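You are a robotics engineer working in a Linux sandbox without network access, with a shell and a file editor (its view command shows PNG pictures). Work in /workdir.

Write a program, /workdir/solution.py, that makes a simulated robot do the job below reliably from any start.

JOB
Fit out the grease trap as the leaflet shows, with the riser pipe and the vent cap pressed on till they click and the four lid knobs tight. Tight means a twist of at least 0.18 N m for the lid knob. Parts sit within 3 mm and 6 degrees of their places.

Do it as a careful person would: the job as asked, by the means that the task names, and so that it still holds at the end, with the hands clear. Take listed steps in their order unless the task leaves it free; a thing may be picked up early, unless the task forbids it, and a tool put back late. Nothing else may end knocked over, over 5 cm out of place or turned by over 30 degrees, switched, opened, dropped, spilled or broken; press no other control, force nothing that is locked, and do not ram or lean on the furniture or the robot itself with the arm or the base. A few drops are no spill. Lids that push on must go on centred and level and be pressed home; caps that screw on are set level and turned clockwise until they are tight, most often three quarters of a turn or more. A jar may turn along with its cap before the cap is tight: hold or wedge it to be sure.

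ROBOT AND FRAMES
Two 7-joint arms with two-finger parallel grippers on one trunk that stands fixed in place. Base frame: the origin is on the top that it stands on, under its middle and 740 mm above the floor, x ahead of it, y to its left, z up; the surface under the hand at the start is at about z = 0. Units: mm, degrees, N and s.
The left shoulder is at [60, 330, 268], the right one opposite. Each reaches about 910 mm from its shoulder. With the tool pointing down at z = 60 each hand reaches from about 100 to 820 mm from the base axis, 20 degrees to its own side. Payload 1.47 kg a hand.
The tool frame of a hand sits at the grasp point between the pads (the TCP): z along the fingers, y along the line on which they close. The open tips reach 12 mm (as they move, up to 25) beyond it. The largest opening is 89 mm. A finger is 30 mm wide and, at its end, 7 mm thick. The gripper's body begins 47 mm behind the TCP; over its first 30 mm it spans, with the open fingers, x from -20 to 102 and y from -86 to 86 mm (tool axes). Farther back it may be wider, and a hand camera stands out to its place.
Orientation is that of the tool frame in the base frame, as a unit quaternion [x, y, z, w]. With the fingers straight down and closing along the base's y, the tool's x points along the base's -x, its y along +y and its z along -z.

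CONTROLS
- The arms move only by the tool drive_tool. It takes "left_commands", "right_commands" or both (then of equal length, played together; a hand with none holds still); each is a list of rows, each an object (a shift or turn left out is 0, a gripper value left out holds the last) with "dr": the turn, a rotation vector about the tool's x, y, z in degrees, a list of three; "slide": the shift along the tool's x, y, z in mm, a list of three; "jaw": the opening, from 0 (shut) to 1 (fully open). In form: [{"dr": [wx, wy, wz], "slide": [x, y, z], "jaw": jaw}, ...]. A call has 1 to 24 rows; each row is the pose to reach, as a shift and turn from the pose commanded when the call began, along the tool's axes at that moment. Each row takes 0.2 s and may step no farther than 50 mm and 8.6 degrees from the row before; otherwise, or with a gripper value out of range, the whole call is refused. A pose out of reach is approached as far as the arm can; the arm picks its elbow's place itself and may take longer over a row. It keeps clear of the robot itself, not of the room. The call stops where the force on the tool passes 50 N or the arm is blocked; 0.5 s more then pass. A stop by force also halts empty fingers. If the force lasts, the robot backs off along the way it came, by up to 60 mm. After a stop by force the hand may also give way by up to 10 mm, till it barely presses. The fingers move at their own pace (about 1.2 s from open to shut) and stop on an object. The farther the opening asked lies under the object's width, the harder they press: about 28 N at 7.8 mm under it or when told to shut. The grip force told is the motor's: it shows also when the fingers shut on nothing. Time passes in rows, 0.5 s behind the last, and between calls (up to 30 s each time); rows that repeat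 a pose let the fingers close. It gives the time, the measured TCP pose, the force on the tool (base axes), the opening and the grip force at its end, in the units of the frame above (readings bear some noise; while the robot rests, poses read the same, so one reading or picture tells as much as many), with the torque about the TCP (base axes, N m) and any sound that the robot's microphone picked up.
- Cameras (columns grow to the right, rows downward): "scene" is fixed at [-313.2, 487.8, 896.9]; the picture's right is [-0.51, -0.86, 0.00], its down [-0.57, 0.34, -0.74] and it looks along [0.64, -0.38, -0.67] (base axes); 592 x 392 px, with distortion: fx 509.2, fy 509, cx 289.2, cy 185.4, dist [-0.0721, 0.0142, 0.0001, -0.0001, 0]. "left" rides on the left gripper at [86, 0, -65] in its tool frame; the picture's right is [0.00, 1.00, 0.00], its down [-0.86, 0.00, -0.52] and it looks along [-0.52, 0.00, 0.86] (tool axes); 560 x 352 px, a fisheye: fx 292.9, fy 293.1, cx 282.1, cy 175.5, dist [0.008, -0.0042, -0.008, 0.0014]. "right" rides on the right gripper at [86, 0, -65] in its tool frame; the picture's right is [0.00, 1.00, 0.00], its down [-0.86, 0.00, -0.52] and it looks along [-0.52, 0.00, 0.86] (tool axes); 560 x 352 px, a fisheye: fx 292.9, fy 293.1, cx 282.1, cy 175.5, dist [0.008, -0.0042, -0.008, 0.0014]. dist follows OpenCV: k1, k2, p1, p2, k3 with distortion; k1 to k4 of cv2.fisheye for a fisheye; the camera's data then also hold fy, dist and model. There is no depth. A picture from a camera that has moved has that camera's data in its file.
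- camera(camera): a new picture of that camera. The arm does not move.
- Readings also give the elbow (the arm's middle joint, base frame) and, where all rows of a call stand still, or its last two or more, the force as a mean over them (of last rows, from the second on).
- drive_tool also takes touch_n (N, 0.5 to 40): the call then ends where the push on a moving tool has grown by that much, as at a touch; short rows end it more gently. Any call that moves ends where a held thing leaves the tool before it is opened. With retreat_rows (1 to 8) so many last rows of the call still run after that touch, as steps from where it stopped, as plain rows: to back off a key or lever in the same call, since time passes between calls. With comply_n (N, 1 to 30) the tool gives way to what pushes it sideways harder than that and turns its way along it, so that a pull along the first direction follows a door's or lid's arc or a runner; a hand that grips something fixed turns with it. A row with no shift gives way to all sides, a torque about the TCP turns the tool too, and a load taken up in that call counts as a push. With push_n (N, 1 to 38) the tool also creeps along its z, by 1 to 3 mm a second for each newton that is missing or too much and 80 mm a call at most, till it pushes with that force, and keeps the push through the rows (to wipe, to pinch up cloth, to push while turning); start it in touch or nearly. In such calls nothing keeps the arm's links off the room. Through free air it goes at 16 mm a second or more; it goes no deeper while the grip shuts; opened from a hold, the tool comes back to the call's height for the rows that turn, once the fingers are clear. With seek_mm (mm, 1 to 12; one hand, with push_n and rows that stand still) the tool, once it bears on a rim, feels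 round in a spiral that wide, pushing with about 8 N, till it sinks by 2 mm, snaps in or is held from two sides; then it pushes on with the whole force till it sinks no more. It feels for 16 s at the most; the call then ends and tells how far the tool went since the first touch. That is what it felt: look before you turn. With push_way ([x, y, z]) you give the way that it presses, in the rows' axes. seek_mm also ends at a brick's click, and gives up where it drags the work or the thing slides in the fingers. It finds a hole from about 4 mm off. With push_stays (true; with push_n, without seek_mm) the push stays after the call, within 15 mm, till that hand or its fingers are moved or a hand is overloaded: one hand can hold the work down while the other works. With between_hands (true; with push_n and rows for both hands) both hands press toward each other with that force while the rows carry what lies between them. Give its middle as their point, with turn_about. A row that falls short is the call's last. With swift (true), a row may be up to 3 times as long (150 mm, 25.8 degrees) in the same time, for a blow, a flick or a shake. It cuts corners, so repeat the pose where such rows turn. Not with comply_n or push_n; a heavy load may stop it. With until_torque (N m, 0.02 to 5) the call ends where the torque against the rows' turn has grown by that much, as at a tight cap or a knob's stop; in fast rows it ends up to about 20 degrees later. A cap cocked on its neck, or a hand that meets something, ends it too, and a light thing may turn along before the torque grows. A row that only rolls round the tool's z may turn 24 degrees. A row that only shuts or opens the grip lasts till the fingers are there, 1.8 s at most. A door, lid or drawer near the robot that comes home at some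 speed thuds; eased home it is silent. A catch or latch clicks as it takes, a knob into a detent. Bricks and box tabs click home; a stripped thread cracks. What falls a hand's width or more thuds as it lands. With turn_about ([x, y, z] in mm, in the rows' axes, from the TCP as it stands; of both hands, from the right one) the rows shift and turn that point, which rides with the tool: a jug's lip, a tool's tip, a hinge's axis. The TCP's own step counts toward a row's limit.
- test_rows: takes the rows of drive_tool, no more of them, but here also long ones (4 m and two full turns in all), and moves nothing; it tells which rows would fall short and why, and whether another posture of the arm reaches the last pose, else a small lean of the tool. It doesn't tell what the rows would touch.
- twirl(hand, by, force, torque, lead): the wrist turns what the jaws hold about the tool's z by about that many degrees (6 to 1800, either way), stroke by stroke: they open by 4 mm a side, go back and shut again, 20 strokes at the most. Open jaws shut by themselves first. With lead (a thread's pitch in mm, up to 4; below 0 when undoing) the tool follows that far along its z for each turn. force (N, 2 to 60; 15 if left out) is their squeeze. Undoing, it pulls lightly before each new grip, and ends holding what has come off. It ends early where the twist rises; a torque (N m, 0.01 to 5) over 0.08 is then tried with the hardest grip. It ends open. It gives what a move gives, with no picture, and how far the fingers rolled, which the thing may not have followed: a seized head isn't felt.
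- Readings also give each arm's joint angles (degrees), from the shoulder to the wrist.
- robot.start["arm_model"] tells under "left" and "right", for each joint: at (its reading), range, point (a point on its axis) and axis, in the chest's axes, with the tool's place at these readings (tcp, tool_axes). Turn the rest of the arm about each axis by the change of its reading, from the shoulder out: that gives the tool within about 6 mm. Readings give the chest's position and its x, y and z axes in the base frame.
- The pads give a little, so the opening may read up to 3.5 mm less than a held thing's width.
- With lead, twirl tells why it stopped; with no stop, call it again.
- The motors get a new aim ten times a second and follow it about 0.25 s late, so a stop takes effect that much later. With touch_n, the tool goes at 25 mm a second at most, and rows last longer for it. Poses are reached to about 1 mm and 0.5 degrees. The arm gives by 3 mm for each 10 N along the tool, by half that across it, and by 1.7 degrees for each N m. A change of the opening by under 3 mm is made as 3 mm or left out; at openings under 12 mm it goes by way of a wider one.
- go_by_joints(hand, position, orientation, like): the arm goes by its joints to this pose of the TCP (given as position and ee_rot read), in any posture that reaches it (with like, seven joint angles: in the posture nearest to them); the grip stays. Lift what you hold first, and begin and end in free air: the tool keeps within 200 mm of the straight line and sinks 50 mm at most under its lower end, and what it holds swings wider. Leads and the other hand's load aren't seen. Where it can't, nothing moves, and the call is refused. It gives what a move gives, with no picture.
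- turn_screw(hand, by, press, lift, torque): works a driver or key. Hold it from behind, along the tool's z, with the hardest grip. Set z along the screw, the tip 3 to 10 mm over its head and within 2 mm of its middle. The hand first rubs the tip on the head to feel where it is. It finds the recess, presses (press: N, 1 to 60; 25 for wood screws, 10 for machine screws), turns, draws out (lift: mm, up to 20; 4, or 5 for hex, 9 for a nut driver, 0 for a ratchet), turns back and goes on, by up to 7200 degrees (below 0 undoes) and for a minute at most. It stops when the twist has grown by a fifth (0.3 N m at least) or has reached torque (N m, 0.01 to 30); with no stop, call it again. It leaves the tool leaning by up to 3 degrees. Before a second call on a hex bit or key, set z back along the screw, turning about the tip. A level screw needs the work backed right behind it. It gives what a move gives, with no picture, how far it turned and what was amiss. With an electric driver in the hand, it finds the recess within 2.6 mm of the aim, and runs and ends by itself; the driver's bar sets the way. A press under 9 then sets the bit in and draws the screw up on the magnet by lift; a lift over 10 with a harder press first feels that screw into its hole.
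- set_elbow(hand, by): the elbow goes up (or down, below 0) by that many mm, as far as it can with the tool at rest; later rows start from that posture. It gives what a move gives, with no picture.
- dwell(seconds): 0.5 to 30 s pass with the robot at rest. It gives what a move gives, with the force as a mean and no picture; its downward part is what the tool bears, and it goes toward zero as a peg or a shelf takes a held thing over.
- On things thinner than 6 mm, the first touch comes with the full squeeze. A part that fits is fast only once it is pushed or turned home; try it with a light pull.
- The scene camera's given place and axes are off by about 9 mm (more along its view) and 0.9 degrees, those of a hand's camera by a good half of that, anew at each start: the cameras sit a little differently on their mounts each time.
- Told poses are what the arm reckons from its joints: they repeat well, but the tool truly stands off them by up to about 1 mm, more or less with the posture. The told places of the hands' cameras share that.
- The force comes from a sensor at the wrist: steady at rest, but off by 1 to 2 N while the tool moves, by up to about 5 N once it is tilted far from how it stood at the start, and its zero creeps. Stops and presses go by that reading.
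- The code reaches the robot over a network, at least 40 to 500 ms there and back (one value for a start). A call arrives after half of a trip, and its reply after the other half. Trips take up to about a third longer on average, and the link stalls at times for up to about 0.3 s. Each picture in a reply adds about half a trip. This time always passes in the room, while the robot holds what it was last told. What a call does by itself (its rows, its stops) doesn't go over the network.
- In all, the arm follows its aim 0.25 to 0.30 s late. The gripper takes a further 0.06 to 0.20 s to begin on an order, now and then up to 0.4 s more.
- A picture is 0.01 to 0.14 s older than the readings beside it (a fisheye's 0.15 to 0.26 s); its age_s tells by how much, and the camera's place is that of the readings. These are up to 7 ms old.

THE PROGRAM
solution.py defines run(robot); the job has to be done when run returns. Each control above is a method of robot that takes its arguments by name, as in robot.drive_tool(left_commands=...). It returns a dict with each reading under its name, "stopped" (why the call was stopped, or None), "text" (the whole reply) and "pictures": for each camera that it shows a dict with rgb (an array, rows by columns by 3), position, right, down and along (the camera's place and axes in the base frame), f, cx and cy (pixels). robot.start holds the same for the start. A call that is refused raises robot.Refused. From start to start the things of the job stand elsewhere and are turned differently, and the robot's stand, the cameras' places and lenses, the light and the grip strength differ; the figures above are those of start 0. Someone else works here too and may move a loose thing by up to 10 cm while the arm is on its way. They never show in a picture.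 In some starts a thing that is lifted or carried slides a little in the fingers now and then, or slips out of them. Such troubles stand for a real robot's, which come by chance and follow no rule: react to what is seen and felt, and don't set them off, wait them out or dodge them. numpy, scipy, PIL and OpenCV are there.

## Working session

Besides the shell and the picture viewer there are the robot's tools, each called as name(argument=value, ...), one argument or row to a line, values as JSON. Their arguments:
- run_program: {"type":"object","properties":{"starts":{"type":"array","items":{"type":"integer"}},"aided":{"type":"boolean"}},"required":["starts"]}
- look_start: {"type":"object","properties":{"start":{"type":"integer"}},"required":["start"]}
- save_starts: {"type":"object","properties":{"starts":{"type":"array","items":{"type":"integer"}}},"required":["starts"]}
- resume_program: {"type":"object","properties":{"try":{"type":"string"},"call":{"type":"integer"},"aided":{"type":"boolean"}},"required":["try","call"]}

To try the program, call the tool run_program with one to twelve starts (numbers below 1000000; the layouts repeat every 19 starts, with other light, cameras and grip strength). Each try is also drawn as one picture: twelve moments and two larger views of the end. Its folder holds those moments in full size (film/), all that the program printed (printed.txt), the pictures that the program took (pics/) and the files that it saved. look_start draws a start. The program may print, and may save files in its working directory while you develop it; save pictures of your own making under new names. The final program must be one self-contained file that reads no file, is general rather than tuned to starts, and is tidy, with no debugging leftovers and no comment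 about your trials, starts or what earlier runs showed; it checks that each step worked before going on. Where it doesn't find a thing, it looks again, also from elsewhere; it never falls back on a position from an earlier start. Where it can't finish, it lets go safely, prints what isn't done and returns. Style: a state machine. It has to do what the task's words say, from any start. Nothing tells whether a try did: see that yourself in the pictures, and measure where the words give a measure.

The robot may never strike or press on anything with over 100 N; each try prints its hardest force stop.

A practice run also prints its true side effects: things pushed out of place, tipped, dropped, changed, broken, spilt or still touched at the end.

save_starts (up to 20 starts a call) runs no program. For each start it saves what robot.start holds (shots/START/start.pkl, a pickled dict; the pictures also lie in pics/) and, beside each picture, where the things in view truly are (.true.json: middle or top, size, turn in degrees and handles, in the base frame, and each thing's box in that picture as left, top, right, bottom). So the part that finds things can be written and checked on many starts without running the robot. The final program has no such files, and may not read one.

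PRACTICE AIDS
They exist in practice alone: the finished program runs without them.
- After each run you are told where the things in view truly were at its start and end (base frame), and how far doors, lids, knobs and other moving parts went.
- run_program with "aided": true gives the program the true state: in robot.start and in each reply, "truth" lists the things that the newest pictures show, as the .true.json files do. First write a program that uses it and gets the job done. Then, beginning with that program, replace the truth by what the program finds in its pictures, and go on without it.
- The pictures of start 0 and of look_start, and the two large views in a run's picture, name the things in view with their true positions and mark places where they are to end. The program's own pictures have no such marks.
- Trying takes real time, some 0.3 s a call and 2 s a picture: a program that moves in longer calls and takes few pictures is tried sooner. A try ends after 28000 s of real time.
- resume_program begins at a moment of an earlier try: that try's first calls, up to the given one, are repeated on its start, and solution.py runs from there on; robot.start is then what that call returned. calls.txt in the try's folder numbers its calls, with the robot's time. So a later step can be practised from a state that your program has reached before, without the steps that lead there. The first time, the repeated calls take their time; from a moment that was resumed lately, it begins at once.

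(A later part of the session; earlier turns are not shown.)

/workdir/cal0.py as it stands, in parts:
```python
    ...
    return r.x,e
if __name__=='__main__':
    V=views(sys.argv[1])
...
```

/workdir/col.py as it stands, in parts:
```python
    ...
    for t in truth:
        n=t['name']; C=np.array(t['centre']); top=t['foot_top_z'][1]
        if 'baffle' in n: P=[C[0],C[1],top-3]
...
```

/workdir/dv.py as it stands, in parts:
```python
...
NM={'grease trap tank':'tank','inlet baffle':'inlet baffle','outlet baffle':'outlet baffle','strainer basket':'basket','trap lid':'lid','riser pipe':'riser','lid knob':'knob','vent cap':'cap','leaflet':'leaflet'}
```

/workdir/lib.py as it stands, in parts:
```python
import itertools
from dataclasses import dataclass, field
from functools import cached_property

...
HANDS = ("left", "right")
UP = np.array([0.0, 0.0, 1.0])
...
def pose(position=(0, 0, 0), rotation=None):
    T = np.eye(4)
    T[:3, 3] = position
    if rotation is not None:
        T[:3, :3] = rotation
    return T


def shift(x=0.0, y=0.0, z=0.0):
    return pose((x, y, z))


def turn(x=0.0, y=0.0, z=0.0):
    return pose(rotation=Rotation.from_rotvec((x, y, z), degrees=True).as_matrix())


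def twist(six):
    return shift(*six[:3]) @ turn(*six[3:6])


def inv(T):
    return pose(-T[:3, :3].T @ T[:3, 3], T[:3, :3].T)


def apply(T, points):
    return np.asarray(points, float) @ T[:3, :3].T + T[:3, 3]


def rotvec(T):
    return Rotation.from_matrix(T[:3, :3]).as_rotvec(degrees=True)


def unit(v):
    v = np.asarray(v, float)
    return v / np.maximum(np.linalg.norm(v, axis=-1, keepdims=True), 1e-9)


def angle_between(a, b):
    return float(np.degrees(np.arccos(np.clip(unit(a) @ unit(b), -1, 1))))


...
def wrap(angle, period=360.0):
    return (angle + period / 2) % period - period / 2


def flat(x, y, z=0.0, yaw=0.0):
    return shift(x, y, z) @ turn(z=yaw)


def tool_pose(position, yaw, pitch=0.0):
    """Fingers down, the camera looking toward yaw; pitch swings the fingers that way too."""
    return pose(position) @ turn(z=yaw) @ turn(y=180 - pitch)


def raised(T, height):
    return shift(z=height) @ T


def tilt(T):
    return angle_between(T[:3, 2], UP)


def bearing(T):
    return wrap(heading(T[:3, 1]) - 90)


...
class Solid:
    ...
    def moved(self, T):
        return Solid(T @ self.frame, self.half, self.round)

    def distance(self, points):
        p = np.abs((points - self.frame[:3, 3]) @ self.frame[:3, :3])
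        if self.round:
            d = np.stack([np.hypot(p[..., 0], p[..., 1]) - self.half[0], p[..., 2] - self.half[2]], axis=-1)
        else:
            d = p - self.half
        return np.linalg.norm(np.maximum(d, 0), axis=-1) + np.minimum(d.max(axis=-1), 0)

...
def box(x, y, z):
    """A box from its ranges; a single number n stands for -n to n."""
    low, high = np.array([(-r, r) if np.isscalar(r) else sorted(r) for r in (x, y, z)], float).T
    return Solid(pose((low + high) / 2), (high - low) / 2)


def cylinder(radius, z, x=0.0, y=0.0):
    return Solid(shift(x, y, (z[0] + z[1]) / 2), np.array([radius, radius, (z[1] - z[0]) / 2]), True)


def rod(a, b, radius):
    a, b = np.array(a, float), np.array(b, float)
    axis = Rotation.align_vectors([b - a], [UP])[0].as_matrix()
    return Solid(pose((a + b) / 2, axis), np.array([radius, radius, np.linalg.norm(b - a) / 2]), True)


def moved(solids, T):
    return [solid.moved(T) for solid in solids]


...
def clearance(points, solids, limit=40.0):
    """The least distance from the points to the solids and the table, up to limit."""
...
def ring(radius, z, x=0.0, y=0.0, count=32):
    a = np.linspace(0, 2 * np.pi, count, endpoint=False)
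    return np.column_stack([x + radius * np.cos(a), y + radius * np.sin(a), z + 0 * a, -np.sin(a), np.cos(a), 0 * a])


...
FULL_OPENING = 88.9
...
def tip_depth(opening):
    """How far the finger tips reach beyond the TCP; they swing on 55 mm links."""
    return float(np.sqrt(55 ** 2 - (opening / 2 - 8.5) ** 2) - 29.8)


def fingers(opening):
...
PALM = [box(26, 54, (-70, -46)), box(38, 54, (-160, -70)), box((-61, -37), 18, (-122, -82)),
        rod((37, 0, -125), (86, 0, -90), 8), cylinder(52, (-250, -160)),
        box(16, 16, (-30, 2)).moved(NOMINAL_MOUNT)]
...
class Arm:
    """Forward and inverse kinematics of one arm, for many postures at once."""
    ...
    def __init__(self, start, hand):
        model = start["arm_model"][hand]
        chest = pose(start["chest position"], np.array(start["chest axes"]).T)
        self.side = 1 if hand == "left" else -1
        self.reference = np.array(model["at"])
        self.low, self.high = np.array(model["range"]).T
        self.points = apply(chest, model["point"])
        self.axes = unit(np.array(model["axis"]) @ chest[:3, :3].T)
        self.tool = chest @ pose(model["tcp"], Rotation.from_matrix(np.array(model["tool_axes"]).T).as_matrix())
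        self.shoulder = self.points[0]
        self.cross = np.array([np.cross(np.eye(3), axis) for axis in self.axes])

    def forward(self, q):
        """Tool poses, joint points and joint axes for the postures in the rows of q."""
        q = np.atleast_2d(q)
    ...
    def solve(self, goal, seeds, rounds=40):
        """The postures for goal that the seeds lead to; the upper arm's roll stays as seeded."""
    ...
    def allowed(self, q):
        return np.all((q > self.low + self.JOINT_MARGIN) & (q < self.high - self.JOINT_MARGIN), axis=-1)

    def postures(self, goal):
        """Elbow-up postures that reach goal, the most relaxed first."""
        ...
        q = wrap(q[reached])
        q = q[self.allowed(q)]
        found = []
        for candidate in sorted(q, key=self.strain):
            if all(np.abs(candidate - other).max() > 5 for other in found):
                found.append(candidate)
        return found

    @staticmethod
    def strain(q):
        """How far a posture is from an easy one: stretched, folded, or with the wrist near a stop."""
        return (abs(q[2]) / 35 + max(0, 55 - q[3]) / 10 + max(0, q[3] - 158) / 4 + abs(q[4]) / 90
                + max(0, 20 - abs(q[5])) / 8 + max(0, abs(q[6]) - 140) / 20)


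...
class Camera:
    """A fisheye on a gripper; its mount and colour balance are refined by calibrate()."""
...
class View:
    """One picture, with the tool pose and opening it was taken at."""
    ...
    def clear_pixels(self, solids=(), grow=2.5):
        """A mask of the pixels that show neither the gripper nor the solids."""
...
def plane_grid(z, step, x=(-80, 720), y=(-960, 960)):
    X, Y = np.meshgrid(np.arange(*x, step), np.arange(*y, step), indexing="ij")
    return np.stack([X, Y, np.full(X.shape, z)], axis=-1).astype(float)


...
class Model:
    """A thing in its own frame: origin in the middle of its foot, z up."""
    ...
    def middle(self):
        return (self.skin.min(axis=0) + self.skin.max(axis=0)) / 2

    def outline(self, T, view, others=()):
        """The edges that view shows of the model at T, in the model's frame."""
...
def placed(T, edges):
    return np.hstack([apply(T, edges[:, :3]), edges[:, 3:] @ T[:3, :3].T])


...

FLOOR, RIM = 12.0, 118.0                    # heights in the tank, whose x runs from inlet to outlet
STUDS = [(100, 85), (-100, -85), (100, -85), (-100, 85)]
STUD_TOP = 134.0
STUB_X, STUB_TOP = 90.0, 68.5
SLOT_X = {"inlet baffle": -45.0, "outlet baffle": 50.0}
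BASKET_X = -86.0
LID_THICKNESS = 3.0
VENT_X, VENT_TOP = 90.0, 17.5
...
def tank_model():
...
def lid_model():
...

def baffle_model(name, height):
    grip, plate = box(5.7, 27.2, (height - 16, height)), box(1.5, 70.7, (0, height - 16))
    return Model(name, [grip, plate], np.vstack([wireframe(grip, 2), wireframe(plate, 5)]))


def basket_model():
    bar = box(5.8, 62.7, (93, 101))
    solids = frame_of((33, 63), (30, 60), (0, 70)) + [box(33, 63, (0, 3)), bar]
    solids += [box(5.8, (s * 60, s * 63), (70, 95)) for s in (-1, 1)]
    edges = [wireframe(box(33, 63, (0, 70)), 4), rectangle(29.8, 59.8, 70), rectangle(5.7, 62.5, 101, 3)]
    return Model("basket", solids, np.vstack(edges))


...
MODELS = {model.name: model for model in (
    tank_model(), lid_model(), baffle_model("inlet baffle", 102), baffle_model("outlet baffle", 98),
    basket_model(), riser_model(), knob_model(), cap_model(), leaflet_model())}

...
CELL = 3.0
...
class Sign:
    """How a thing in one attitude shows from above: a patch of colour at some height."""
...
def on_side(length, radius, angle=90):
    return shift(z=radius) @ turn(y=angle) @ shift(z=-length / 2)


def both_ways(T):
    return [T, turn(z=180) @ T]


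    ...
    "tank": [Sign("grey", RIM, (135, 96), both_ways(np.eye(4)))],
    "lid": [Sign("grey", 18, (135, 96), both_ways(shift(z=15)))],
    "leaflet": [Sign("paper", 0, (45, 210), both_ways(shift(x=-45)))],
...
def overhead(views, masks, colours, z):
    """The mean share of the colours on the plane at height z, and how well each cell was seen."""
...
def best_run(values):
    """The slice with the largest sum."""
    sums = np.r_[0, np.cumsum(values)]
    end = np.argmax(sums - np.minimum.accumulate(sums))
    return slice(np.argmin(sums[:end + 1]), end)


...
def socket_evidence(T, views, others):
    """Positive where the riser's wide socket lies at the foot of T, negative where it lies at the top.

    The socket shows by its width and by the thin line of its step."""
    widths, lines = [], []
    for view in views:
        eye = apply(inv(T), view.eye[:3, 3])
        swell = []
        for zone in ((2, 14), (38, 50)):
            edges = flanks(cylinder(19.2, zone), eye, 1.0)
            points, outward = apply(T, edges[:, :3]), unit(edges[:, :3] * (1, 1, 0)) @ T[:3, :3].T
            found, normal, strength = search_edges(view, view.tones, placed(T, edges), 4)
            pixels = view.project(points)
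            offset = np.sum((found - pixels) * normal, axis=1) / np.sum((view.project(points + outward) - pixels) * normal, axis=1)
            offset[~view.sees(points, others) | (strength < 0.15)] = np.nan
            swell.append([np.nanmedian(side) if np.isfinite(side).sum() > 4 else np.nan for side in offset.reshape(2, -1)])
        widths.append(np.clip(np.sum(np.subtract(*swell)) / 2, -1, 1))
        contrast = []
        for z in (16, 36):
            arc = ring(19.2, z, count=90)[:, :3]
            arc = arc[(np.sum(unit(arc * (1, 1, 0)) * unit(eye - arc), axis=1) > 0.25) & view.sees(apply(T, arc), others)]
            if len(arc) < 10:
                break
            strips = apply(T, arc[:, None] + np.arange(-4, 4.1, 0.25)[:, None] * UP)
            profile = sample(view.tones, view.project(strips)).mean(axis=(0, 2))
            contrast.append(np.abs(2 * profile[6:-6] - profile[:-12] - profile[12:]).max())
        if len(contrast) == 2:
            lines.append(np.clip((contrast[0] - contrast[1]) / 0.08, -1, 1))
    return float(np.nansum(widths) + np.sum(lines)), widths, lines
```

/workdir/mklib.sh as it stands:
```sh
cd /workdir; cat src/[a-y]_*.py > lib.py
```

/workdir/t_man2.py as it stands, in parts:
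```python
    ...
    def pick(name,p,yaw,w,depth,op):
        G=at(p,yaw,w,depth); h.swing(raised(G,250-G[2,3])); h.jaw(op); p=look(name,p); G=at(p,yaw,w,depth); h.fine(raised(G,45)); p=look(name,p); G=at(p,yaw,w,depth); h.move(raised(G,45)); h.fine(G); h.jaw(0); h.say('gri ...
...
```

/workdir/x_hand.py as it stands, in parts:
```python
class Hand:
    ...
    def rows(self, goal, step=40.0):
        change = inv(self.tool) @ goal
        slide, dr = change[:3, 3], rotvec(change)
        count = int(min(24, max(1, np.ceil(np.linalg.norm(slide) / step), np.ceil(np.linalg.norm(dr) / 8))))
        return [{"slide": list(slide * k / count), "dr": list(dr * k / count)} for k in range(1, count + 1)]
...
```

View /workdir/v.png

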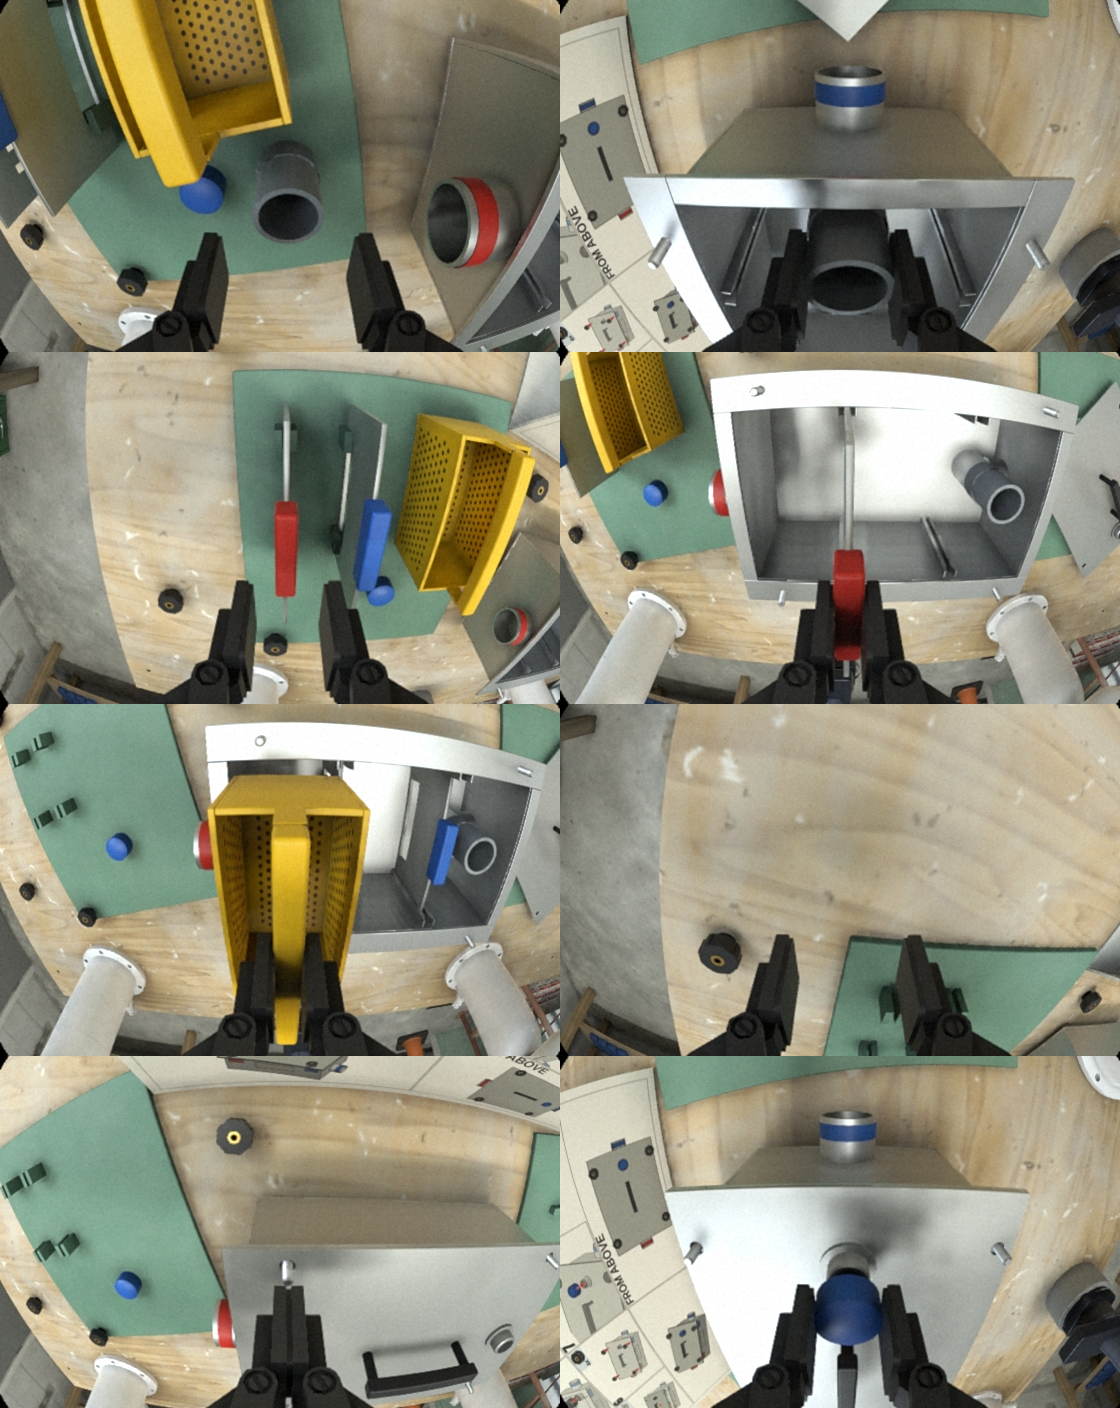

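```bash
cd /workdir && python3 - <<'E'
import re
p='src/f_parts.py'; s=open(p).read()
s=s.replace("FLOOR, RIM = 12.0, 118.0 ","FLOOR, RIM = 11.3, 118.0 ")
s=s.replace('''def baffle_model(''','''def closed_tank_model():
    tank, lid = tank_model(), lid_model()
    on_rim = shift(z=RIM)
    edges = placed(on_rim, lid.edges[:-12 * len(STUDS)])
    tips = [ring(2.7, STUD_TOP, x, y, 10) for x, y in STUDS]
    return Model("closed tank", tank.solids + moved(lid.solids, on_rim), np.vstack([edges, *tips]), tank.barrels)


def baffle_model(''')
s=s.replace("    tank_model(), lid_model(), baffle","    tank_model(), closed_tank_model(), lid_model(), baffle").replace('''baffle_model("inlet baffle", 102), baffle_model("outlet baffle", 98),
    basket_model(),''','''baffle_model("inlet baffle", 102),
    baffle_model("outlet baffle", 98), basket_model(),''')
s+='''

@dataclass(eq=False)
class Grip:
    """A way to hold a part: the tool's pose in the part's frame."""
    tool: np.ndarray
    width: float
    lean: float
    cost: float


def grips(height, bite, width, leans, yaws=(0,)):
    """Grips about the point at that height on the part's axis, with the finger tips bite mm beyond it.

    A leaning hand holds nearer to its fingers' lower corner, so that this stays clear of what the part stands on."""
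    found = []
    for lean, yaw in itertools.product(leans, yaws):
        corner = -6 * np.sin(np.radians(lean))
        tool = tool_pose((0, 0, height), yaw, lean) @ shift(x=corner, z=bite - tip_depth(width))
        found.append(Grip(tool, width, lean, abs(lean) / 12))
    return found


@dataclass
class Part:
    """How a part is held and where it goes."""
    seats: list                     # its poses in the tank's frame
    entry: float                    # how high above its seat it first meets the trap
    slack: float                    # how high above its seat it may come to rest before it is fastened
    symmetry: int                   # how many turns about its z count as the same
    grips: list


ROUND = 12
SLIGHT = (0, -15, 15, -30, 30)
STEEP = (-45, -60, -75, -90, 45, 60, 75, 90)

PARTS = {
    "riser": Part([shift(STUB_X, 0, 54)], STUB_TOP - 54, 12.5, ROUND,
                  grips(40, 10, 37, SLIGHT) + grips(35, 8, 37, STEEP) + grips(30, 8, 37, (-120, 120, 180))),
    "inlet baffle": Part([shift(SLOT_X["inlet baffle"], 0, FLOOR)], RIM - FLOOR, 2.5, 2, grips(94, 6, 12, SLIGHT, (90,))),
    "outlet baffle": Part([shift(SLOT_X["outlet baffle"], 0, FLOOR)], RIM - FLOOR, 2.5, 2, grips(90, 6, 12, SLIGHT, (90,))),
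    "basket": Part([shift(BASKET_X, 0, FLOOR)], RIM - FLOOR, 2.5, 2, grips(97, 10, 12, SLIGHT, (90,))),
    "lid": Part([shift(z=RIM)], STUD_TOP - RIM, 2.5, 1, grips(34, 9, 11, SLIGHT, (0, 180))),
    "knob": Part([shift(x, y, RIM + LID_THICKNESS) for x, y in STUDS], STUD_TOP - RIM - LID_THICKNESS, 7.0, ROUND,
                 grips(14, 5, 27, SLIGHT + STEEP + (-120, 120, 180))),
    "cap": Part([shift(VENT_X, 0, RIM + 4)], VENT_TOP - 4, 7.0, ROUND, grips(10, 4, 30, SLIGHT + STEEP + (-120, 120, 180))),
}
'''
open(p,'w').write(s)
p='src/g_find.py'; s=open(p).read()
s=s.replace("    return float(np.nansum(widths) + np.sum(lines)), widths, lines","    return float(np.nansum(widths) + np.sum(lines))")
s=s.replace('''    "lid": [Sign(''','''    "closed tank": [Sign("grey", RIM + LID_THICKNESS, (135, 96), both_ways(np.eye(4)))],
    "lid": [Sign(''')
open(p,'w').write(s)
E
cat > src/h_scene.py <<'E'


# ---------------------------------------------------------------------------
# What is known of the table
# ---------------------------------------------------------------------------

BOARD_TOP = 8.0
STAND = ([cylinder(radius, z, 60, y) for y in (-330, 330) for radius, z in ((50, (0, 330)), (64, (0, 12)))]
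         + [cylinder(48, (0, 85)), box((-100, 75), 30, (80, 110))])
STOCK = {"tank": 1, "lid": 1, "leaflet": 1, "inlet baffle": 1, "outlet baffle": 1, "basket": 1, "riser": 1, "knob": 4, "cap": 1}


@dataclass(eq=False)
class Thing:
    model: Model
    pose: np.ndarray = None         # None while its place isn't known
    seat: np.ndarray = None         # its pose in the tank's frame, once it is in its place
    done: bool = False
    certainty: float = 0.0          # of the riser: the evidence that its socket is at the pose's foot

    @property
    def name(self):
        return self.model.name

    @property
    def part(self):
        return PARTS[self.name]

    @property
    def centre(self):
        return apply(self.pose, self.model.middle)

    @property
    def solids(self):
        return moved(self.model.solids, self.pose)


def patches(mask, least_area, top):
    """Boxes of the given height over the larger patches of an overhead mask."""
    labels, count = ndimage.label(ndimage.binary_opening(mask, iterations=2))
    grid, found = plane_grid(0, CELL), []
    for label in range(1, count + 1):
        cells = grid[labels == label][:, :2]
        if len(cells) * CELL ** 2 > least_area:
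            (x, y), (length, width), yaw = cv2.minAreaRect(cells.astype(np.float32))
            found.append(box(length / 2 + CELL / 2, width / 2 + CELL / 2, (0, top)).moved(flat(x, y, 0, yaw)))
    return found


class Scene:
    def __init__(self):
        self.things = [Thing(MODELS[name]) for name, count in STOCK.items() for _ in range(count)]
        self.tank = self.things[0]
        self.boards, self.racks = [], []
        self.clutter = [box((-60, 720), 960, (0, 135)), box((470, 720), 960, (0, 275))]     # until the table is surveyed
        self.table = self.bare = np.zeros(plane_grid(0, CELL).shape[:2], bool)

    def named(self, name):
        return [thing for thing in self.things if thing.name == name]

    def solids(self, without=()):
        known = [thing for thing in self.things if thing.pose is not None and thing not in without]
        return STAND + self.racks + [solid for thing in known for solid in thing.solids]

    def obstacles(self, without=()):
        return self.solids(without) + self.clutter

    def ground(self, point):
        on_board = any(board.distance(np.r_[point[:2], 1]) < 0 for board in self.boards)
        return BOARD_TOP if on_board else 0.0

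    def put(self, thing, T):
        """Notes a thing's pose; what sits in the tank goes with the tank."""
        thing.pose = T
        for other in self.things if thing is self.tank else ():
            if other.seat is not None:
                other.pose = T @ other.seat

    def free_seats(self, thing):
        taken = [other.seat[:2, 3] for other in self.named(thing.name) if other.seat is not None and other is not thing]
        return [seat for seat in thing.part.seats if all(np.linalg.norm(seat[:2, 3] - xy) > 20 for xy in taken)]

    def map_table(self, views):
        """Finds the table's extent, its bare wood, the green boards and any cloth on it."""
        masks = [view.clear_pixels(STAND) for view in views]
        grid = plane_grid(0, CELL)
        share, seen = overhead(views, masks, ["wood", "green", "orange"], 0)
        evidence = (share - 0.45) * seen
        across = best_run(evidence[(grid[:, 0, 0] > -30) & (grid[:, 0, 0] < 220)].sum(axis=0))
        self.table = np.zeros(share.shape, bool)
        self.table[best_run(evidence[:, across].sum(axis=1)), across] = True
        shares = {colour: cv2.blur(overhead(views, masks, [colour], z)[0], (3, 3)) * self.table
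                  for colour, z in (("wood", 0), ("green", BOARD_TOP), ("orange", 30))}
        self.bare = shares["wood"] > 0.35
        self.boards = patches(shares["green"] > 0.4, 3000, BOARD_TOP)
        self.clutter = patches(shares["orange"] > 0.4, 2500, 90)

    def free_spots(self, thing, count=14):
        """Places on bare wood with room around the thing, the roomiest and nearest first."""
        grid = plane_grid(0, CELL)[::4, ::4]
        room = (ndimage.distance_transform_edt(self.bare) * CELL)[::4, ::4] + 30
        for solid in self.obstacles([thing]) + self.boards:
            room = np.minimum(room, np.min([solid.distance(grid + z * UP) for z in (4, 60, 115)], axis=0))
        size = np.linalg.norm(thing.model.skin[:, :2], axis=1).max()
        worth = np.minimum(room - size, 90) - 0.08 * np.linalg.norm(grid - thing.centre, axis=-1)
        worth[(room < size + 25) | (ndimage.distance_transform_edt(self.table)[::4, ::4] * CELL < size + 70)] = -np.inf
        spots = []
        while len(spots) < count and np.isfinite(worth.max()):
            spots.append(grid[np.unravel_index(worth.argmax(), worth.shape)])
            worth[np.linalg.norm(grid - spots[-1], axis=-1) < 70] = -np.inf
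        return spots
E
cat > src/j_plan.py <<'E'


# ---------------------------------------------------------------------------
# Planning: grips, vantage points and routes that keep clear
# ---------------------------------------------------------------------------

CRUISE = (185.0, 160.0, 142.0)      # heights at which the hand's or its load's lowest point travels
LINK_RADIUS = 56.0


@lru_cache(maxsize=None)
def gripper_skin(opening, step):
    return skin(fingers(opening) + PALM, step)


def hand_skin(opening, step, load=None):
    """Points on the gripper and on its load, a pair of a model and its pose in the tool's frame."""
    points = gripper_skin(round(opening), step)
    return points if load is None else np.vstack([points, apply(load[1], load[0].skin)])


def lowest(tool, points):
    return (points @ tool[2, :3]).min() + tool[2, 3]


def forearm(joint_points):
    """Points along the arm from the elbow to the flange."""
    elbow, wrist, flange = (joint_points[..., k, :] for k in (3, 4, 6))
    return np.concatenate([np.linspace(elbow, wrist, 7), np.linspace(wrist, flange, 4)])


@dataclass
class Reach:
    """A tool pose near the work, with the pose straight above it at which the hand arrives."""
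    tool: np.ndarray
    above: np.ndarray
    posture: np.ndarray
    opening: float
    cost: float
    part_pose: np.ndarray = None


@dataclass
class Transfer:
    hand: "Hand"
    grip: Grip
    pick: Reach
    place: Reach
    seat: np.ndarray = None         # None where the part is only set down, to be taken anew

    @property
    def cost(self):
        return self.grip.cost + self.pick.cost + self.place.cost + 0.5 * self.hand.parked


class Planner:
    def __init__(self, scene, hands):
        self.scene, self.hands = scene, hands
        self.refused = []           # pairs of a hand and a pose that it would not go to

    def obstacles(self, hand, without=(), idle_parked=True):
        other, = (other for other in self.hands if other is not hand)
        q = other.arm.rest_posture if idle_parked else other.joints
        tool, points, _ = (values[0] for values in other.arm.forward(q))
        links = [rod(points[a], points[b], LINK_RADIUS + 12) for a, b in ((0, 3), (3, 4))]
        links += [rod(points[4], apply(tool, (0, 0, 25)), 110)]
        return self.scene.obstacles(without) + links

    def was_refused(self, hand, T):
        return any(who is hand and np.linalg.norm(T[:3, 3] - other[:3, 3]) < 25 and np.linalg.norm(rotvec(inv(T) @ other)) < 10
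                   for who, other in self.refused)

    def posture(self, hand, poses, obstacles):
        """The best posture for the last of the poses from which the arm can go straight to the others."""
        for q in hand.arm.postures(poses[0])[:3]:
            path = [q]
            for T in poses[1:]:
                (q,), (reached,) = hand.arm.solve(T, q)
                path.append(q if reached else np.full(7, 999.0))
            path = np.array(path)
            if hand.arm.allowed(path).all():
                links = forearm(hand.arm.forward(path)[1])
                if min(clearance(links, obstacles, 99), links[..., 2].min()) > LINK_RADIUS + 8:
                    return q, max(hand.arm.strain(step) for step in path)
        return None, np.inf

    def gap(self, tool, openings, obstacles):
        """The gripper's least distance from the obstacles on its way straight down to tool."""
        points = apply(tool, np.vstack([hand_skin(opening, 8) for opening in openings]))
        low = points[points[:, 2] < 30]
        floor = min(points[:, 2].min(), clearance(low, self.scene.boards, 9) if len(low) else 9)
        gap = min(clearance(points, obstacles, 20), 20 if floor > 4 else 1.5 * floor + 1.5)
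        if gap > 0:
            coarse = apply(tool, hand_skin(openings[0], 16))
            gap = clearance(np.array([coarse + z * UP for z in (25, 55, 95, 140)]), obstacles, gap)
        return gap

    def reach(self, hand, tool, openings, obstacles, load=None):
        """How the hand gets straight down to tool, or None; openings lists choices of (coming, holding) widths."""
        if tool[2, 2] > 0.1 or np.linalg.norm(apply(tool, (0, 0, -246)) - hand.arm.shoulder) > 730:
            return None
        for rank, choice in enumerate(openings):
            gap = self.gap(tool, choice, obstacles)
            if gap > 3:
                break
        else:
            return None
        bottom = lowest(tool, hand_skin(choice[-1], 16, load))
        for level, cruise in enumerate(CRUISE):
            above = raised(tool, max(cruise - bottom, 45))
            if self.was_refused(hand, above):
                continue
            posture, strain = self.posture(hand, [tool, above], obstacles)
            if posture is not None:
                return Reach(tool, above, posture, choice[0], strain + level + 2 * rank + 12 / gap)
        return None

    def reaches(self, hand, thing, grip, poses, margins):
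        """The ways to hold the thing by grip at one of the poses, the best first."""
        obstacles, found = self.obstacles(hand, [thing]), []
        load = thing.model, inv(grip.tool)
        openings = [(grip.width + margin, grip.width) for margin in margins]
        for T, k in itertools.product(poses, range(thing.part.symmetry)):
            T = levelled(thing, T) @ turn(z=360 * k / thing.part.symmetry)
            tool = T @ grip.tool
            reach = self.reach(hand, tool, openings, obstacles, load) if abs(tool[2, 1]) < 0.2 else None
            if reach:
                found.append(replace(reach, part_pose=T))
        return sorted(found, key=lambda reach: reach.cost)

    def transfer(self, thing, start, goals, leans=180, picks=None):
        """The easiest way for one hand to bring the thing from start to one of the goals, or None."""
        picks = {} if picks is None else picks
        best = None
        for grip in sorted(thing.part.grips, key=lambda grip: grip.cost):
            if abs(grip.lean) > leans or (best and best.cost < grip.cost + 2.5):
                break
            if not any(abs(wrap(tilt(goal) + sign * grip.lean)) <= 95 for goal in goals for sign in (-1, 1)):
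                continue
            for hand in self.hands:
                if (hand, grip) not in picks:
                    picks[hand, grip] = self.reaches(hand, thing, grip, [start], (19, 10))
                places = self.reaches(hand, thing, grip, goals, (10,)) if picks[hand, grip] else []
                if places:
                    option = Transfer(hand, grip, picks[hand, grip][0], places[0])
                    best = option if best is None or option.cost < best.cost else best
        return best

    def next_transfer(self, thing, direct=True):
        """A transfer to the thing's seat, or else to a free spot from which it can go on."""
        tank, picks = self.scene.tank.pose, {}
        seats = [tank @ raised(seat, thing.part.slack / 2) for seat in self.scene.free_seats(thing)]
        leans = 15 if thing.name == "riser" else 90
        plan = self.transfer(thing, thing.pose, seats, leans, picks) if direct else None
        if plan:
            goal = apply(inv(tank), plan.place.part_pose[:3, 3])
            seat = min(thing.part.seats, key=lambda seat: np.linalg.norm(seat[:3, 3] - goal))
            return replace(plan, seat=seat)
        spots = [pose(spot) for spot in self.scene.free_spots(thing)]
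        yaws = [0] if thing.part.symmetry == ROUND else [0, 45, 90, 135]
        plans = []
        for spot, yaw in itertools.product(spots, yaws):
            standing = spot @ turn(z=yaw)
            plan = self.transfer(thing, thing.pose, [standing], picks=picks)
            if plan and self.transfer(thing, standing, seats, leans):
                plans.append(plan)
            if len(plans) == 3:
                break
        if plans:
            return min(plans, key=lambda plan: plan.cost)
        radius = thing.model.skin[:, 0].max()
        for spot, yaw in itertools.product(spots if thing.part.symmetry == ROUND else [], range(0, 360, 90)):
            lying = spot @ turn(z=yaw) @ on_side(2 * thing.model.middle[2], radius)
            plan = self.transfer(thing, thing.pose, [lying], picks=picks)
            if plan and (self.transfer(thing, lying, seats, leans) or self.transfer(thing, lying, [spot])):
                return plan
        return None

    def from_above(self, thing, point, openings):
        """A hand and a reach that bring the finger tips straight down on a point of a seated thing."""
        options = []
        for hand, yaw in itertools.product(self.hands, range(0, 360, 30)):
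            tool = tool_pose(apply(thing.pose, point) + tip_depth(openings[-1]) * UP, bearing(self.scene.tank.pose) + yaw)
            reach = self.reach(hand, tool, [openings], self.obstacles(hand, [thing]))
            if reach:
                options.append((reach.cost + abs(reach.posture[6]) / 90 + 1.5 * hand.parked, hand, reach))
        return min(options, key=lambda option: option[0])[1:] if options else (None, None)

    def vantages(self, thing, hands, count, farther=0.0):
        """A hand, and poses for it with their postures, that show the thing well from several sides."""
        size = np.linalg.norm(thing.model.skin - thing.model.middle, axis=1).max()
        others, choices = self.scene.solids([thing]), []
        for hand in hands:
            points, obstacles = hand.skin(16), self.obstacles(hand, [hand.load])
            options = []
            for yaw, pitch, side in itertools.product(range(0, 360, 30), (0, 18, -18), (0, -48, 48) if hand.load else (0,)):
                tool = tool_pose((0, 0, 0), yaw, pitch)
                eye = tool @ hand.camera.mount
                way = eye[:3, :3] @ (np.sin(np.radians(side)), 0, np.cos(np.radians(side)))
                needed = (CRUISE[-1] + 8 - lowest(tool, points) + eye[2, 3] - thing.centre[2]) / -way[2]
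                tool[:3, 3] = thing.centre - way * (max(needed, 130 + 1.1 * size) + farther) - eye[:3, 3]
                if np.linalg.norm(apply(tool, (0, 0, -246)) - hand.arm.shoulder) < 720 and not self.was_refused(hand, tool):
                    view = View(hand.camera, None, tool, hand.opening, hand.load_solids)
                    worth = len(thing.model.outline(thing.pose, view, others)) / np.linalg.norm(view.eye[:3, 3] - thing.centre)
                    options.append((worth * (1 if pitch == 0 else 0.8), tool, view.eye[:3, 3]))
            chosen = []
            for worth, tool, eye in sorted(options, key=lambda option: -option[0]):
                if worth == 0 or len(chosen) == count:
                    break
                if all(angle_between(eye - thing.centre, other[3] - thing.centre) > 33 for other in chosen):
                    clear = clearance(apply(tool, points), obstacles, 30) > 25
                    posture, strain = self.posture(hand, [tool], obstacles) if clear else (None, np.inf)
                    if strain < 2.5:
                        chosen.append((worth, tool, posture, eye))
            choices.append((sum(option[0] for option in chosen) * (0.8 if hand.parked else 1), hand, chosen))
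        _, hand, chosen = max(choices, key=lambda choice: choice[0])
        return hand, [option[1:3] for option in chosen]

    def route(self, hand, goal):
        """Postures that lead to the posture goal with the arm, the hand and its load clear, or None."""
        obstacles = self.obstacles(hand, [hand.load], idle_parked=False)
        points = hand.skin(24)

        def room(postures):
            tools, joints, _ = hand.arm.forward(postures)
            least = clearance(forearm(joints), obstacles, LINK_RADIUS + 30) - LINK_RADIUS
            for tool in tools:
                least = min(clearance(apply(tool, points), obstacles, least), lowest(tool, points) - CRUISE[-1] + 30)
            return least

        def is_clear(a, b):
            return room(np.linspace(a, b, int(np.abs(b - a).max() / 3) + 2)) > needed

        start = hand.joints
        needed = min(22, room([start]) - 4, room([goal]) - 4)
        if is_clear(start, goal):
            return [goal]
        vias = sorted(hand.arm.waypoints(start, goal), key=lambda q: np.abs(q - start).sum() + np.abs(q - goal).sum())
        vias = [q for q in vias if room([q]) > needed][:30]
        onward = []
        for via in vias:
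            if is_clear(via, goal):
                if is_clear(start, via):
                    return [via, goal]
                onward.append(via)
        for first in (via for via in vias if is_clear(start, via)):
            for second in onward:
                if is_clear(first, second):
                    return [first, second, goal]
        return None


def levelled(thing, T):
    """A round thing's pose, rolled about its axis so that its y is level."""
    if thing.part.symmetry != ROUND or abs(T[2, 2]) > 0.999:
        return T
    y = unit(np.cross(UP, T[:3, 2]))
    return pose(T[:3, 3], np.column_stack([np.cross(y, T[:3, 2]), y, T[:3, 2]]))
E
python3 - <<'E'
p='/workdir/src/a_geom.py'; s=open(p).read()
s=s.replace("from dataclasses import dataclass, field\nfrom functools import cached_property","from dataclasses import dataclass, field, replace\nfrom functools import cached_property, lru_cache")
open(p,'w').write(s)
p='/workdir/src/c_arm.py'; s=open(p).read()
s=s.replace('''for axis in self.axes])
''','''for axis in self.axes])
        self.rest_pose = tool_pose((60, 680 * self.side, 400), -90 * self.side)
        self.rest_posture = self.postures(self.rest_pose)[0]
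''')
s=s.replace('''    @staticmethod
    def strain''','''    def waypoints(self, start, goal):
        """Postures with the hand held high, between and beside two others."""
        found = []
        for share, swing, (shoulder, elbow) in itertools.product(
                (0, 0.25, 0.5, 0.75, 1), (0, -25, 25), ((-25, 115), (-10, 95), (-35, 130), (5, 70), (-20, 90))):
            q = start + share * (goal - start)
            found.append([q[0] + swing + q[2], shoulder, 0, elbow, 0, 180 - shoulder - elbow, q[6]])
        found = np.array(found)
        return found[self.allowed(found)]

    @staticmethod
    def strain''')
open(p,'w').write(s)
E
cat > src/i_hand.py <<'E'


# ---------------------------------------------------------------------------
# Driving one hand
# ---------------------------------------------------------------------------

class Setback(Exception):
    """A step went wrong in a way that a fresh look and a new plan may mend."""


class Hand:
    def __init__(self, robot, name):
        self.robot, self.name = robot, name
        self.arm = Arm(robot.start, name)
        self.camera = Camera(robot.start["pictures"][name])
        self.parked = False
        self.load = None            # the thing in the fingers
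        self.load_pose = None       # its pose in the tool's frame
        self.read(robot.start)
        self.aim = self.tool        # the pose last commanded, from which rows count

    def read(self, reply):
        def reading(key):
            return np.array(reply[f"{self.name}_{key}"], float)

        self.tool = pose(reading("position"), Rotation.from_quat(reading("ee_rot")).as_matrix())
        self.joints, self.opening = reading("joint angles"), float(reading("opening"))
        self.force, self.moment = reading("ft_force"), reading("moment")
        self.stopped, self.heard = reply.get("stopped") or "", str(reply.get("heard") or "")

    @property
    def load_solids(self):
        return moved(self.load.model.solids, self.load_pose) if self.load else []

    def skin(self, step):
        return hand_skin(self.opening, step, (self.load.model, self.load_pose) if self.load else None)

    def drive(self, rows, **options):
        self.read(self.robot.drive_tool(**{f"{self.name}_commands": rows}, **options))
        self.aim = self.tool if self.stopped or "push_n" in options else self.aim @ twist(
            [*rows[-1].get("slide", (0, 0, 0)), *rows[-1].get("dr", (0, 0, 0))])

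    def move(self, goal, step=35.0, **options):
        """Goes straight to goal; tells whether it got there."""
        change = inv(self.aim) @ goal
        slide, dr = change[:3, 3], rotvec(change)
        count = int(np.clip(np.ceil(max(np.linalg.norm(slide) / step, np.linalg.norm(dr) / 6)), 1, 24))
        self.drive([{"slide": list(slide * k / count), "dr": list(dr * k / count)} for k in range(1, count + 1)], **options)
        if np.linalg.norm(self.tool[:3, 3] - goal[:3, 3]) > 4 and not self.stopped:
            self.aim, self.stopped = self.tool, "out of reach"
        return not self.stopped

    def swing(self, goal, posture):
        self.read(self.robot.go_by_joints(hand=self.name, position=list(goal[:3, 3]), like=list(posture),
                                          orientation=list(Rotation.from_matrix(goal[:3, :3]).as_quat())))
        self.aim = self.tool if self.stopped else goal

    def open_to(self, opening):
        if abs(opening - self.opening) > 1.5 or opening == 0:
            self.drive([{"jaw": float(np.clip(opening / FULL_OPENING, 0, 1))}])

    def rest(self):
        self.read(self.robot.dwell(seconds=0.5))

    def look(self):
        self.rest()
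        rgb = self.robot.camera(camera=self.name)["pictures"][self.name]["rgb"]
        return View(self.camera, rgb, self.tool, self.opening, self.load_solids)
E
cat > sim0.py <<'E'
from dv import *
import json,glob
class FakeRobot:
    def __init__(s,n): s.start=pickle.load(open(f'shots/{n}/start.pkl','rb'))
def truth_of(s):
    th={}
    for f in glob.glob(f'shots/{s}/pics/*.true.json'):
        for t in json.load(open(f))['things']: th[(t['name'],tuple(t['centre']))]=t
    return list(th.values())
def true_pose(t,flip=False):
    n=NM[t['name']]; m=MODELS[n]; C=np.array(t['centre'],float)
    if n=='leaflet': return flat(*C[:2],0,t['yaw']+90)@shift(x=-96.5)
    if t['tilt']>30: return pose(C)@turn(z=t['yaw']+180*flip)@turn(y=90)@pose(-m.middle)
    return flat(*C[:2],t['foot_top_z'][0],t['yaw'])
def make(s,flip=False):
    r=FakeRobot(s); hands=[Hand(r,h) for h in HANDS]; sc=Scene(); sc.clutter=[]; tr=truth_of(s)
    for t in tr:
        n=NM.get(t['name'])
        if n:
            th=[x for x in sc.named(n) if x.pose is None]
            if th: th[0].pose=true_pose(t,flip)
        elif 'board' in t['name'] and 'size' in t: sc.boards.append(box(t['size'][0]/2,t['size'][1]/2,(0,8)).moved(flat(*t['centre'][:2],0,t['yaw'])))
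    for th in sc.things:
        if 'baffle' in th.name: sc.racks.append(box(9.5,54,(0,25)).moved(th.pose))
    g=plane_grid(0,CELL); y0=sc.tank.pose[1,3]
    sc.table=(g[...,0]>-60)&(g[...,0]<700)&(g[...,1]>min(-420,y0-600))&(g[...,1]<max(420,y0+520)); sc.bare=sc.table.copy()
    for b in sc.boards: sc.bare&=b.distance(g+UP)>0
    for h in hands: h.joints=h.arm.rest_posture; h.parked=True
    return sc,hands,Planner(sc,hands)
def desc(p): return '%s lean%d cost %.1f(%.1f,%.1f) op%d'%(p.hand.name[0],p.grip.lean,p.cost,p.pick.cost,p.place.cost,p.pick.opening)+('' if p.seat is not None else ' ->spot %s t%d'%(p.place.part_pose[:2,3].round(),tilt(p.place.part_pose)))
if __name__=='__main__':
  for s in map(int,sys.argv[1:]):
    for flip in (0,1):
        sc,hands,P=make(s,flip); print('START',s,flip,[t.name for t in sc.things if t.pose is None])
        for n in ['riser','inlet baffle','outlet baffle','basket','lid','knob','cap'][:1 if flip else 9]:
            for th in sc.named(n):
                if th.pose is None: continue
                for k in range(4):
                    t0=time.time(); h,vs=P.vantages(th,hands,2); t1=time.time(); p=P.next_transfer(th)
                    print('  ',n,'vant',h.name[0],len(vs),'%.1fs'%(t1-t0),desc(p) if p else 'NO PLAN !!!!!','%.1fs'%(time.time()-t1))
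                    if not p: break
                    for a in hands: a.parked=a is not p.hand; a.joints=a.arm.rest_posture
                    for q,load in ((p.pick.posture,None),(p.place.posture,th)):
                        p.hand.load,p.hand.load_pose=load,inv(p.grip.tool); t0=time.time(); r=P.route(p.hand,q); p.hand.joints=q
                        if r is None or len(r)>1: print('      route',r and len(r),'%.1fs'%(time.time()-t0))
                    p.hand.load=None
                    th.pose=p.place.part_pose
                    if p.seat is not None:
                        th.seat=p.seat; sc.put(sc.tank,sc.tank.pose)
                        if n=='knob':
                            h,r=P.from_above(th,(0,0,13),(45,27)); print('      screw',h and (h.name[0],round(r.cost,1)))
                        break
E
python3 - <<'E'
import pickle,numpy as np,sys
sys.path.insert(0,'/workdir')
import os; os.chdir('/workdir'); os.system('sh mklib.sh')
from lib import *
s=pickle.load(open('shots/0/start.pkl','rb'))
for h in HANDS:
    A=Arm(s,h); print(A.rest_posture.round())
    for q in ([0,-25,0,115,0,90,0],[0,-10,0,95,0,95,0],[0,-35,0,130,0,85,0],[0,5,0,70,0,105,0],[0,-20,0,90,0,110,0],[30,-20,20,90,0,110,0]):
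        T=A.forward(q)[0][0]; print(q,T[:3,3].round(),T[:3,2].round(2))
E
timeout 500 python3 sim0.py 0 2
```

```text
[-90. -23.   0. 111.   0.  92.   0.]
[0, -25, 0, 115, 0, 90, 0] [402. 330. 386.] [-0.  0. -1.]
[0, -10, 0, 95, 0, 95, 0] [471. 330. 426.] [-0.  0. -1.]
[0, -35, 0, 130, 0, 85, 0] [359. 330. 339.] [-0.  0. -1.]
[0, 5, 0, 70, 0, 105, 0] [525. 330. 472.] [-0.  0. -1.]
[0, -20, 0, 90, 0, 110, 0] [380. 330. 504.] [-0.  0. -1.]
[30, -20, 20, 90, 0, 110, 0] [253.  68. 497.] [ 0.08  0.09 -0.99]
[-90. -23.   0. 111.   0.  92.  -0.]
[0, -25, 0, 115, 0, 90, 0] [ 402. -330.  386.] [-0. -0. -1.]
[0, -10, 0, 95, 0, 95, 0] [ 471. -330.  426.] [-0. -0. -1.]
[0, -35, 0, 130, 0, 85, 0] [ 359. -330.  339.] [-0.  0. -1.]
[0, 5, 0, 70, 0, 105, 0] [ 525. -330.  472.] [-0. -0. -1.]
[0, -20, 0, 90, 0, 110, 0] [ 380. -330.  504.] [-0. -0. -1.]
[30, -20, 20, 90, 0, 110, 0] [253. -67. 497.] [ 0.08 -0.09 -0.99]
START 0 0 []
   riser vant l 2 0.3s r lean15 cost 4.0(1.2,1.1) op56 0.7s
   inlet baffle vant l 2 0.2s l lean0 cost 1.9(0.8,0.6) op31 0.0s
   outlet baffle vant l 2 0.3s NO PLAN !!!!! 5.5s
   basket vant l 2 0.3s l lean0 cost 1.8(0.6,1.2) op31 0.1s
   lid vant r 2 0.2s r lean15 cost 4.1(1.6,0.7) op30 0.1s
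   knob vant l 2 0.1s l lean0 cost 2.2(0.6,1.1) op46 0.4s
      route 2 0.1s
      screw ('l', np.float64(1.1))
   knob vant l 2 0.2s l lean15 cost 5.0(2.4,1.4) op46 2.3s
      screw ('l', np.float64(1.1))
   knob vant l 2 0.2s r lean15 cost 3.9(0.8,1.4) op46 1.8s
      screw ('r', np.float64(2.4))
   knob vant r 2 0.2s NO PLAN !!!!! 2.0s
   cap vant r 2 0.2s r lean0 cost 3.6(0.6,3.0) op49 0.4s
START 0 1 []
   riser vant l 2 0.3s r lean15 cost 4.0(1.2,1.1) op56 0.7s
START 2 0 []
   riser vant l 2 0.3s NO PLAN !!!!! 0.4s
   inlet baffle vant l 2 0.4s l lean0 cost 1.9(0.8,0.6) op31 0.1s
   outlet baffle vant l 2 0.4s l lean0 cost 1.2(0.6,0.6) op31 0.1s
   basket vant l 2 0.4s l lean0 cost 1.8(0.6,1.2) op31 0.1s
   lid vant r 2 0.2s r lean0 cost 2.7(0.6,1.6) op30 0.0s
   knob vant r 2 0.2s r lean0 cost 1.7(0.6,1.1) op46 1.9s
      screw ('r', np.float64(1.1))
   knob vant r 2 0.2s r lean0 cost 1.7(0.6,1.1) op46 0.7s
      screw ('r', np.float64(1.1))
   knob vant r 2 0.3s r lean15 cost 3.5(0.9,1.4) op46 1.4s
      screw ('r', np.float64(2.2))
   knob vant r 2 0.3s r lean30 cost 7.1(2.6,2.0) op46 1.2s
      route 2 0.4s
      route 2 0.1s
      screw ('l', np.float64(1.2))
   cap vant r 2 0.2s l lean0 cost 4.2(0.7,3.0) op49 1.4s
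START 2 1 []
   riser vant l 2 0.3s NO PLAN !!!!! 0.4s
```

```bash
cd /workdir && cat > tmp1.py <<'E'
from sim0 import *
sc,hands,P=make(0)
for n in ['riser','inlet baffle']:
    th=sc.named(n)[0]; th.seat=th.part.seats[0]
sc.put(sc.tank,sc.tank.pose)
th=sc.named('outlet baffle')[0]; g=th.part.grips[0]; h=hands[0]
print(P.gap(th.pose@g.tool,(31,12),P.obstacles(h,[th])),P.gap(sc.tank.pose@raised(th.part.seats[0],1.2)@g.tool,(22,12),P.obstacles(h,[th])))
sc,hands,P=make(2); th=sc.named('riser')[0]; print(th.pose, P.scene.free_spots(th))
for g in th.part.grips:
    print(g.lean,[len(P.reaches(h,th,g,[th.pose],(19,10))) for h in hands],[len(P.reaches(h,th,g,[flat(550,250)],(10,))) for h in hands],round(P.gap(flat(550,250)@g.tool,(47,37),[]),1),round(P.gap(flat(550,250)@on_side(52,19.3)@g.tool,(47,37),[]),1),round(P.gap(flat(550,250)@on_side(52,19.3)@turn(z=180)@g.tool,(47,37),[]),1))
E
python3 tmp1.py
```

```text
20 2.8000000000000007
[[  0.     0.99   0.16 132.93]
 [ -0.     0.16  -0.99 -42.32]
 [ -1.     0.     0.    19.  ]
 [  0.     0.     0.     1.  ]] [array([  76., -144.,    0.]), array([580.,  96.,   0.]), array([568., 168.,   0.]), array([544., 252.,   0.]), array([268., 324.,   0.]), array([ 52., 120.,   0.]), array([520., 324.,   0.]), array([592., 312.,   0.]), array([124., -84.,   0.]), array([ 544., -552.,    0.]), array([  28., -492.,    0.]), array([ 544., -624.,    0.]), array([ 124., -204.,    0.]), array([  28., -564.,    0.])]
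0 [0, 0] [12, 0] 20 -61.0 -142.4
-15 [0, 0] [12, 2] 20 -145.0 -101.2
15 [0, 0] [12, 2] 20 -22.8 -171.8
-30 [0, 0] [12, 4] 20 -231.2 -50.6
30 [0, 0] [12, 4] 20 -1.7 -231.2
-45 [0, 0] [12, 5] 20 -302.5 -3.1
-60 [0, 0] [7, 1] 20 -350.5 4.2
-75 [0, 0] [4, 0] 20 -373.2 20
-90 [0, 0] [0, 0] -28.5 -369.0 20
45 [0, 0] [12, 5] 20 0.5 -302.5
60 [0, 0] [0, 0] -14.9 4.2 -350.5
75 [0, 0] [0, 0] -66.3 20 -373.2
90 [0, 0] [0, 0] -109.8 20 -369.0
-120 [0, 0] [0, 0] -213.8 -358.2 20
120 [0, 0] [0, 0] -213.8 20 -358.2
180 [0, 0] [0, 0] -352.9 -142.4 -61.1
```

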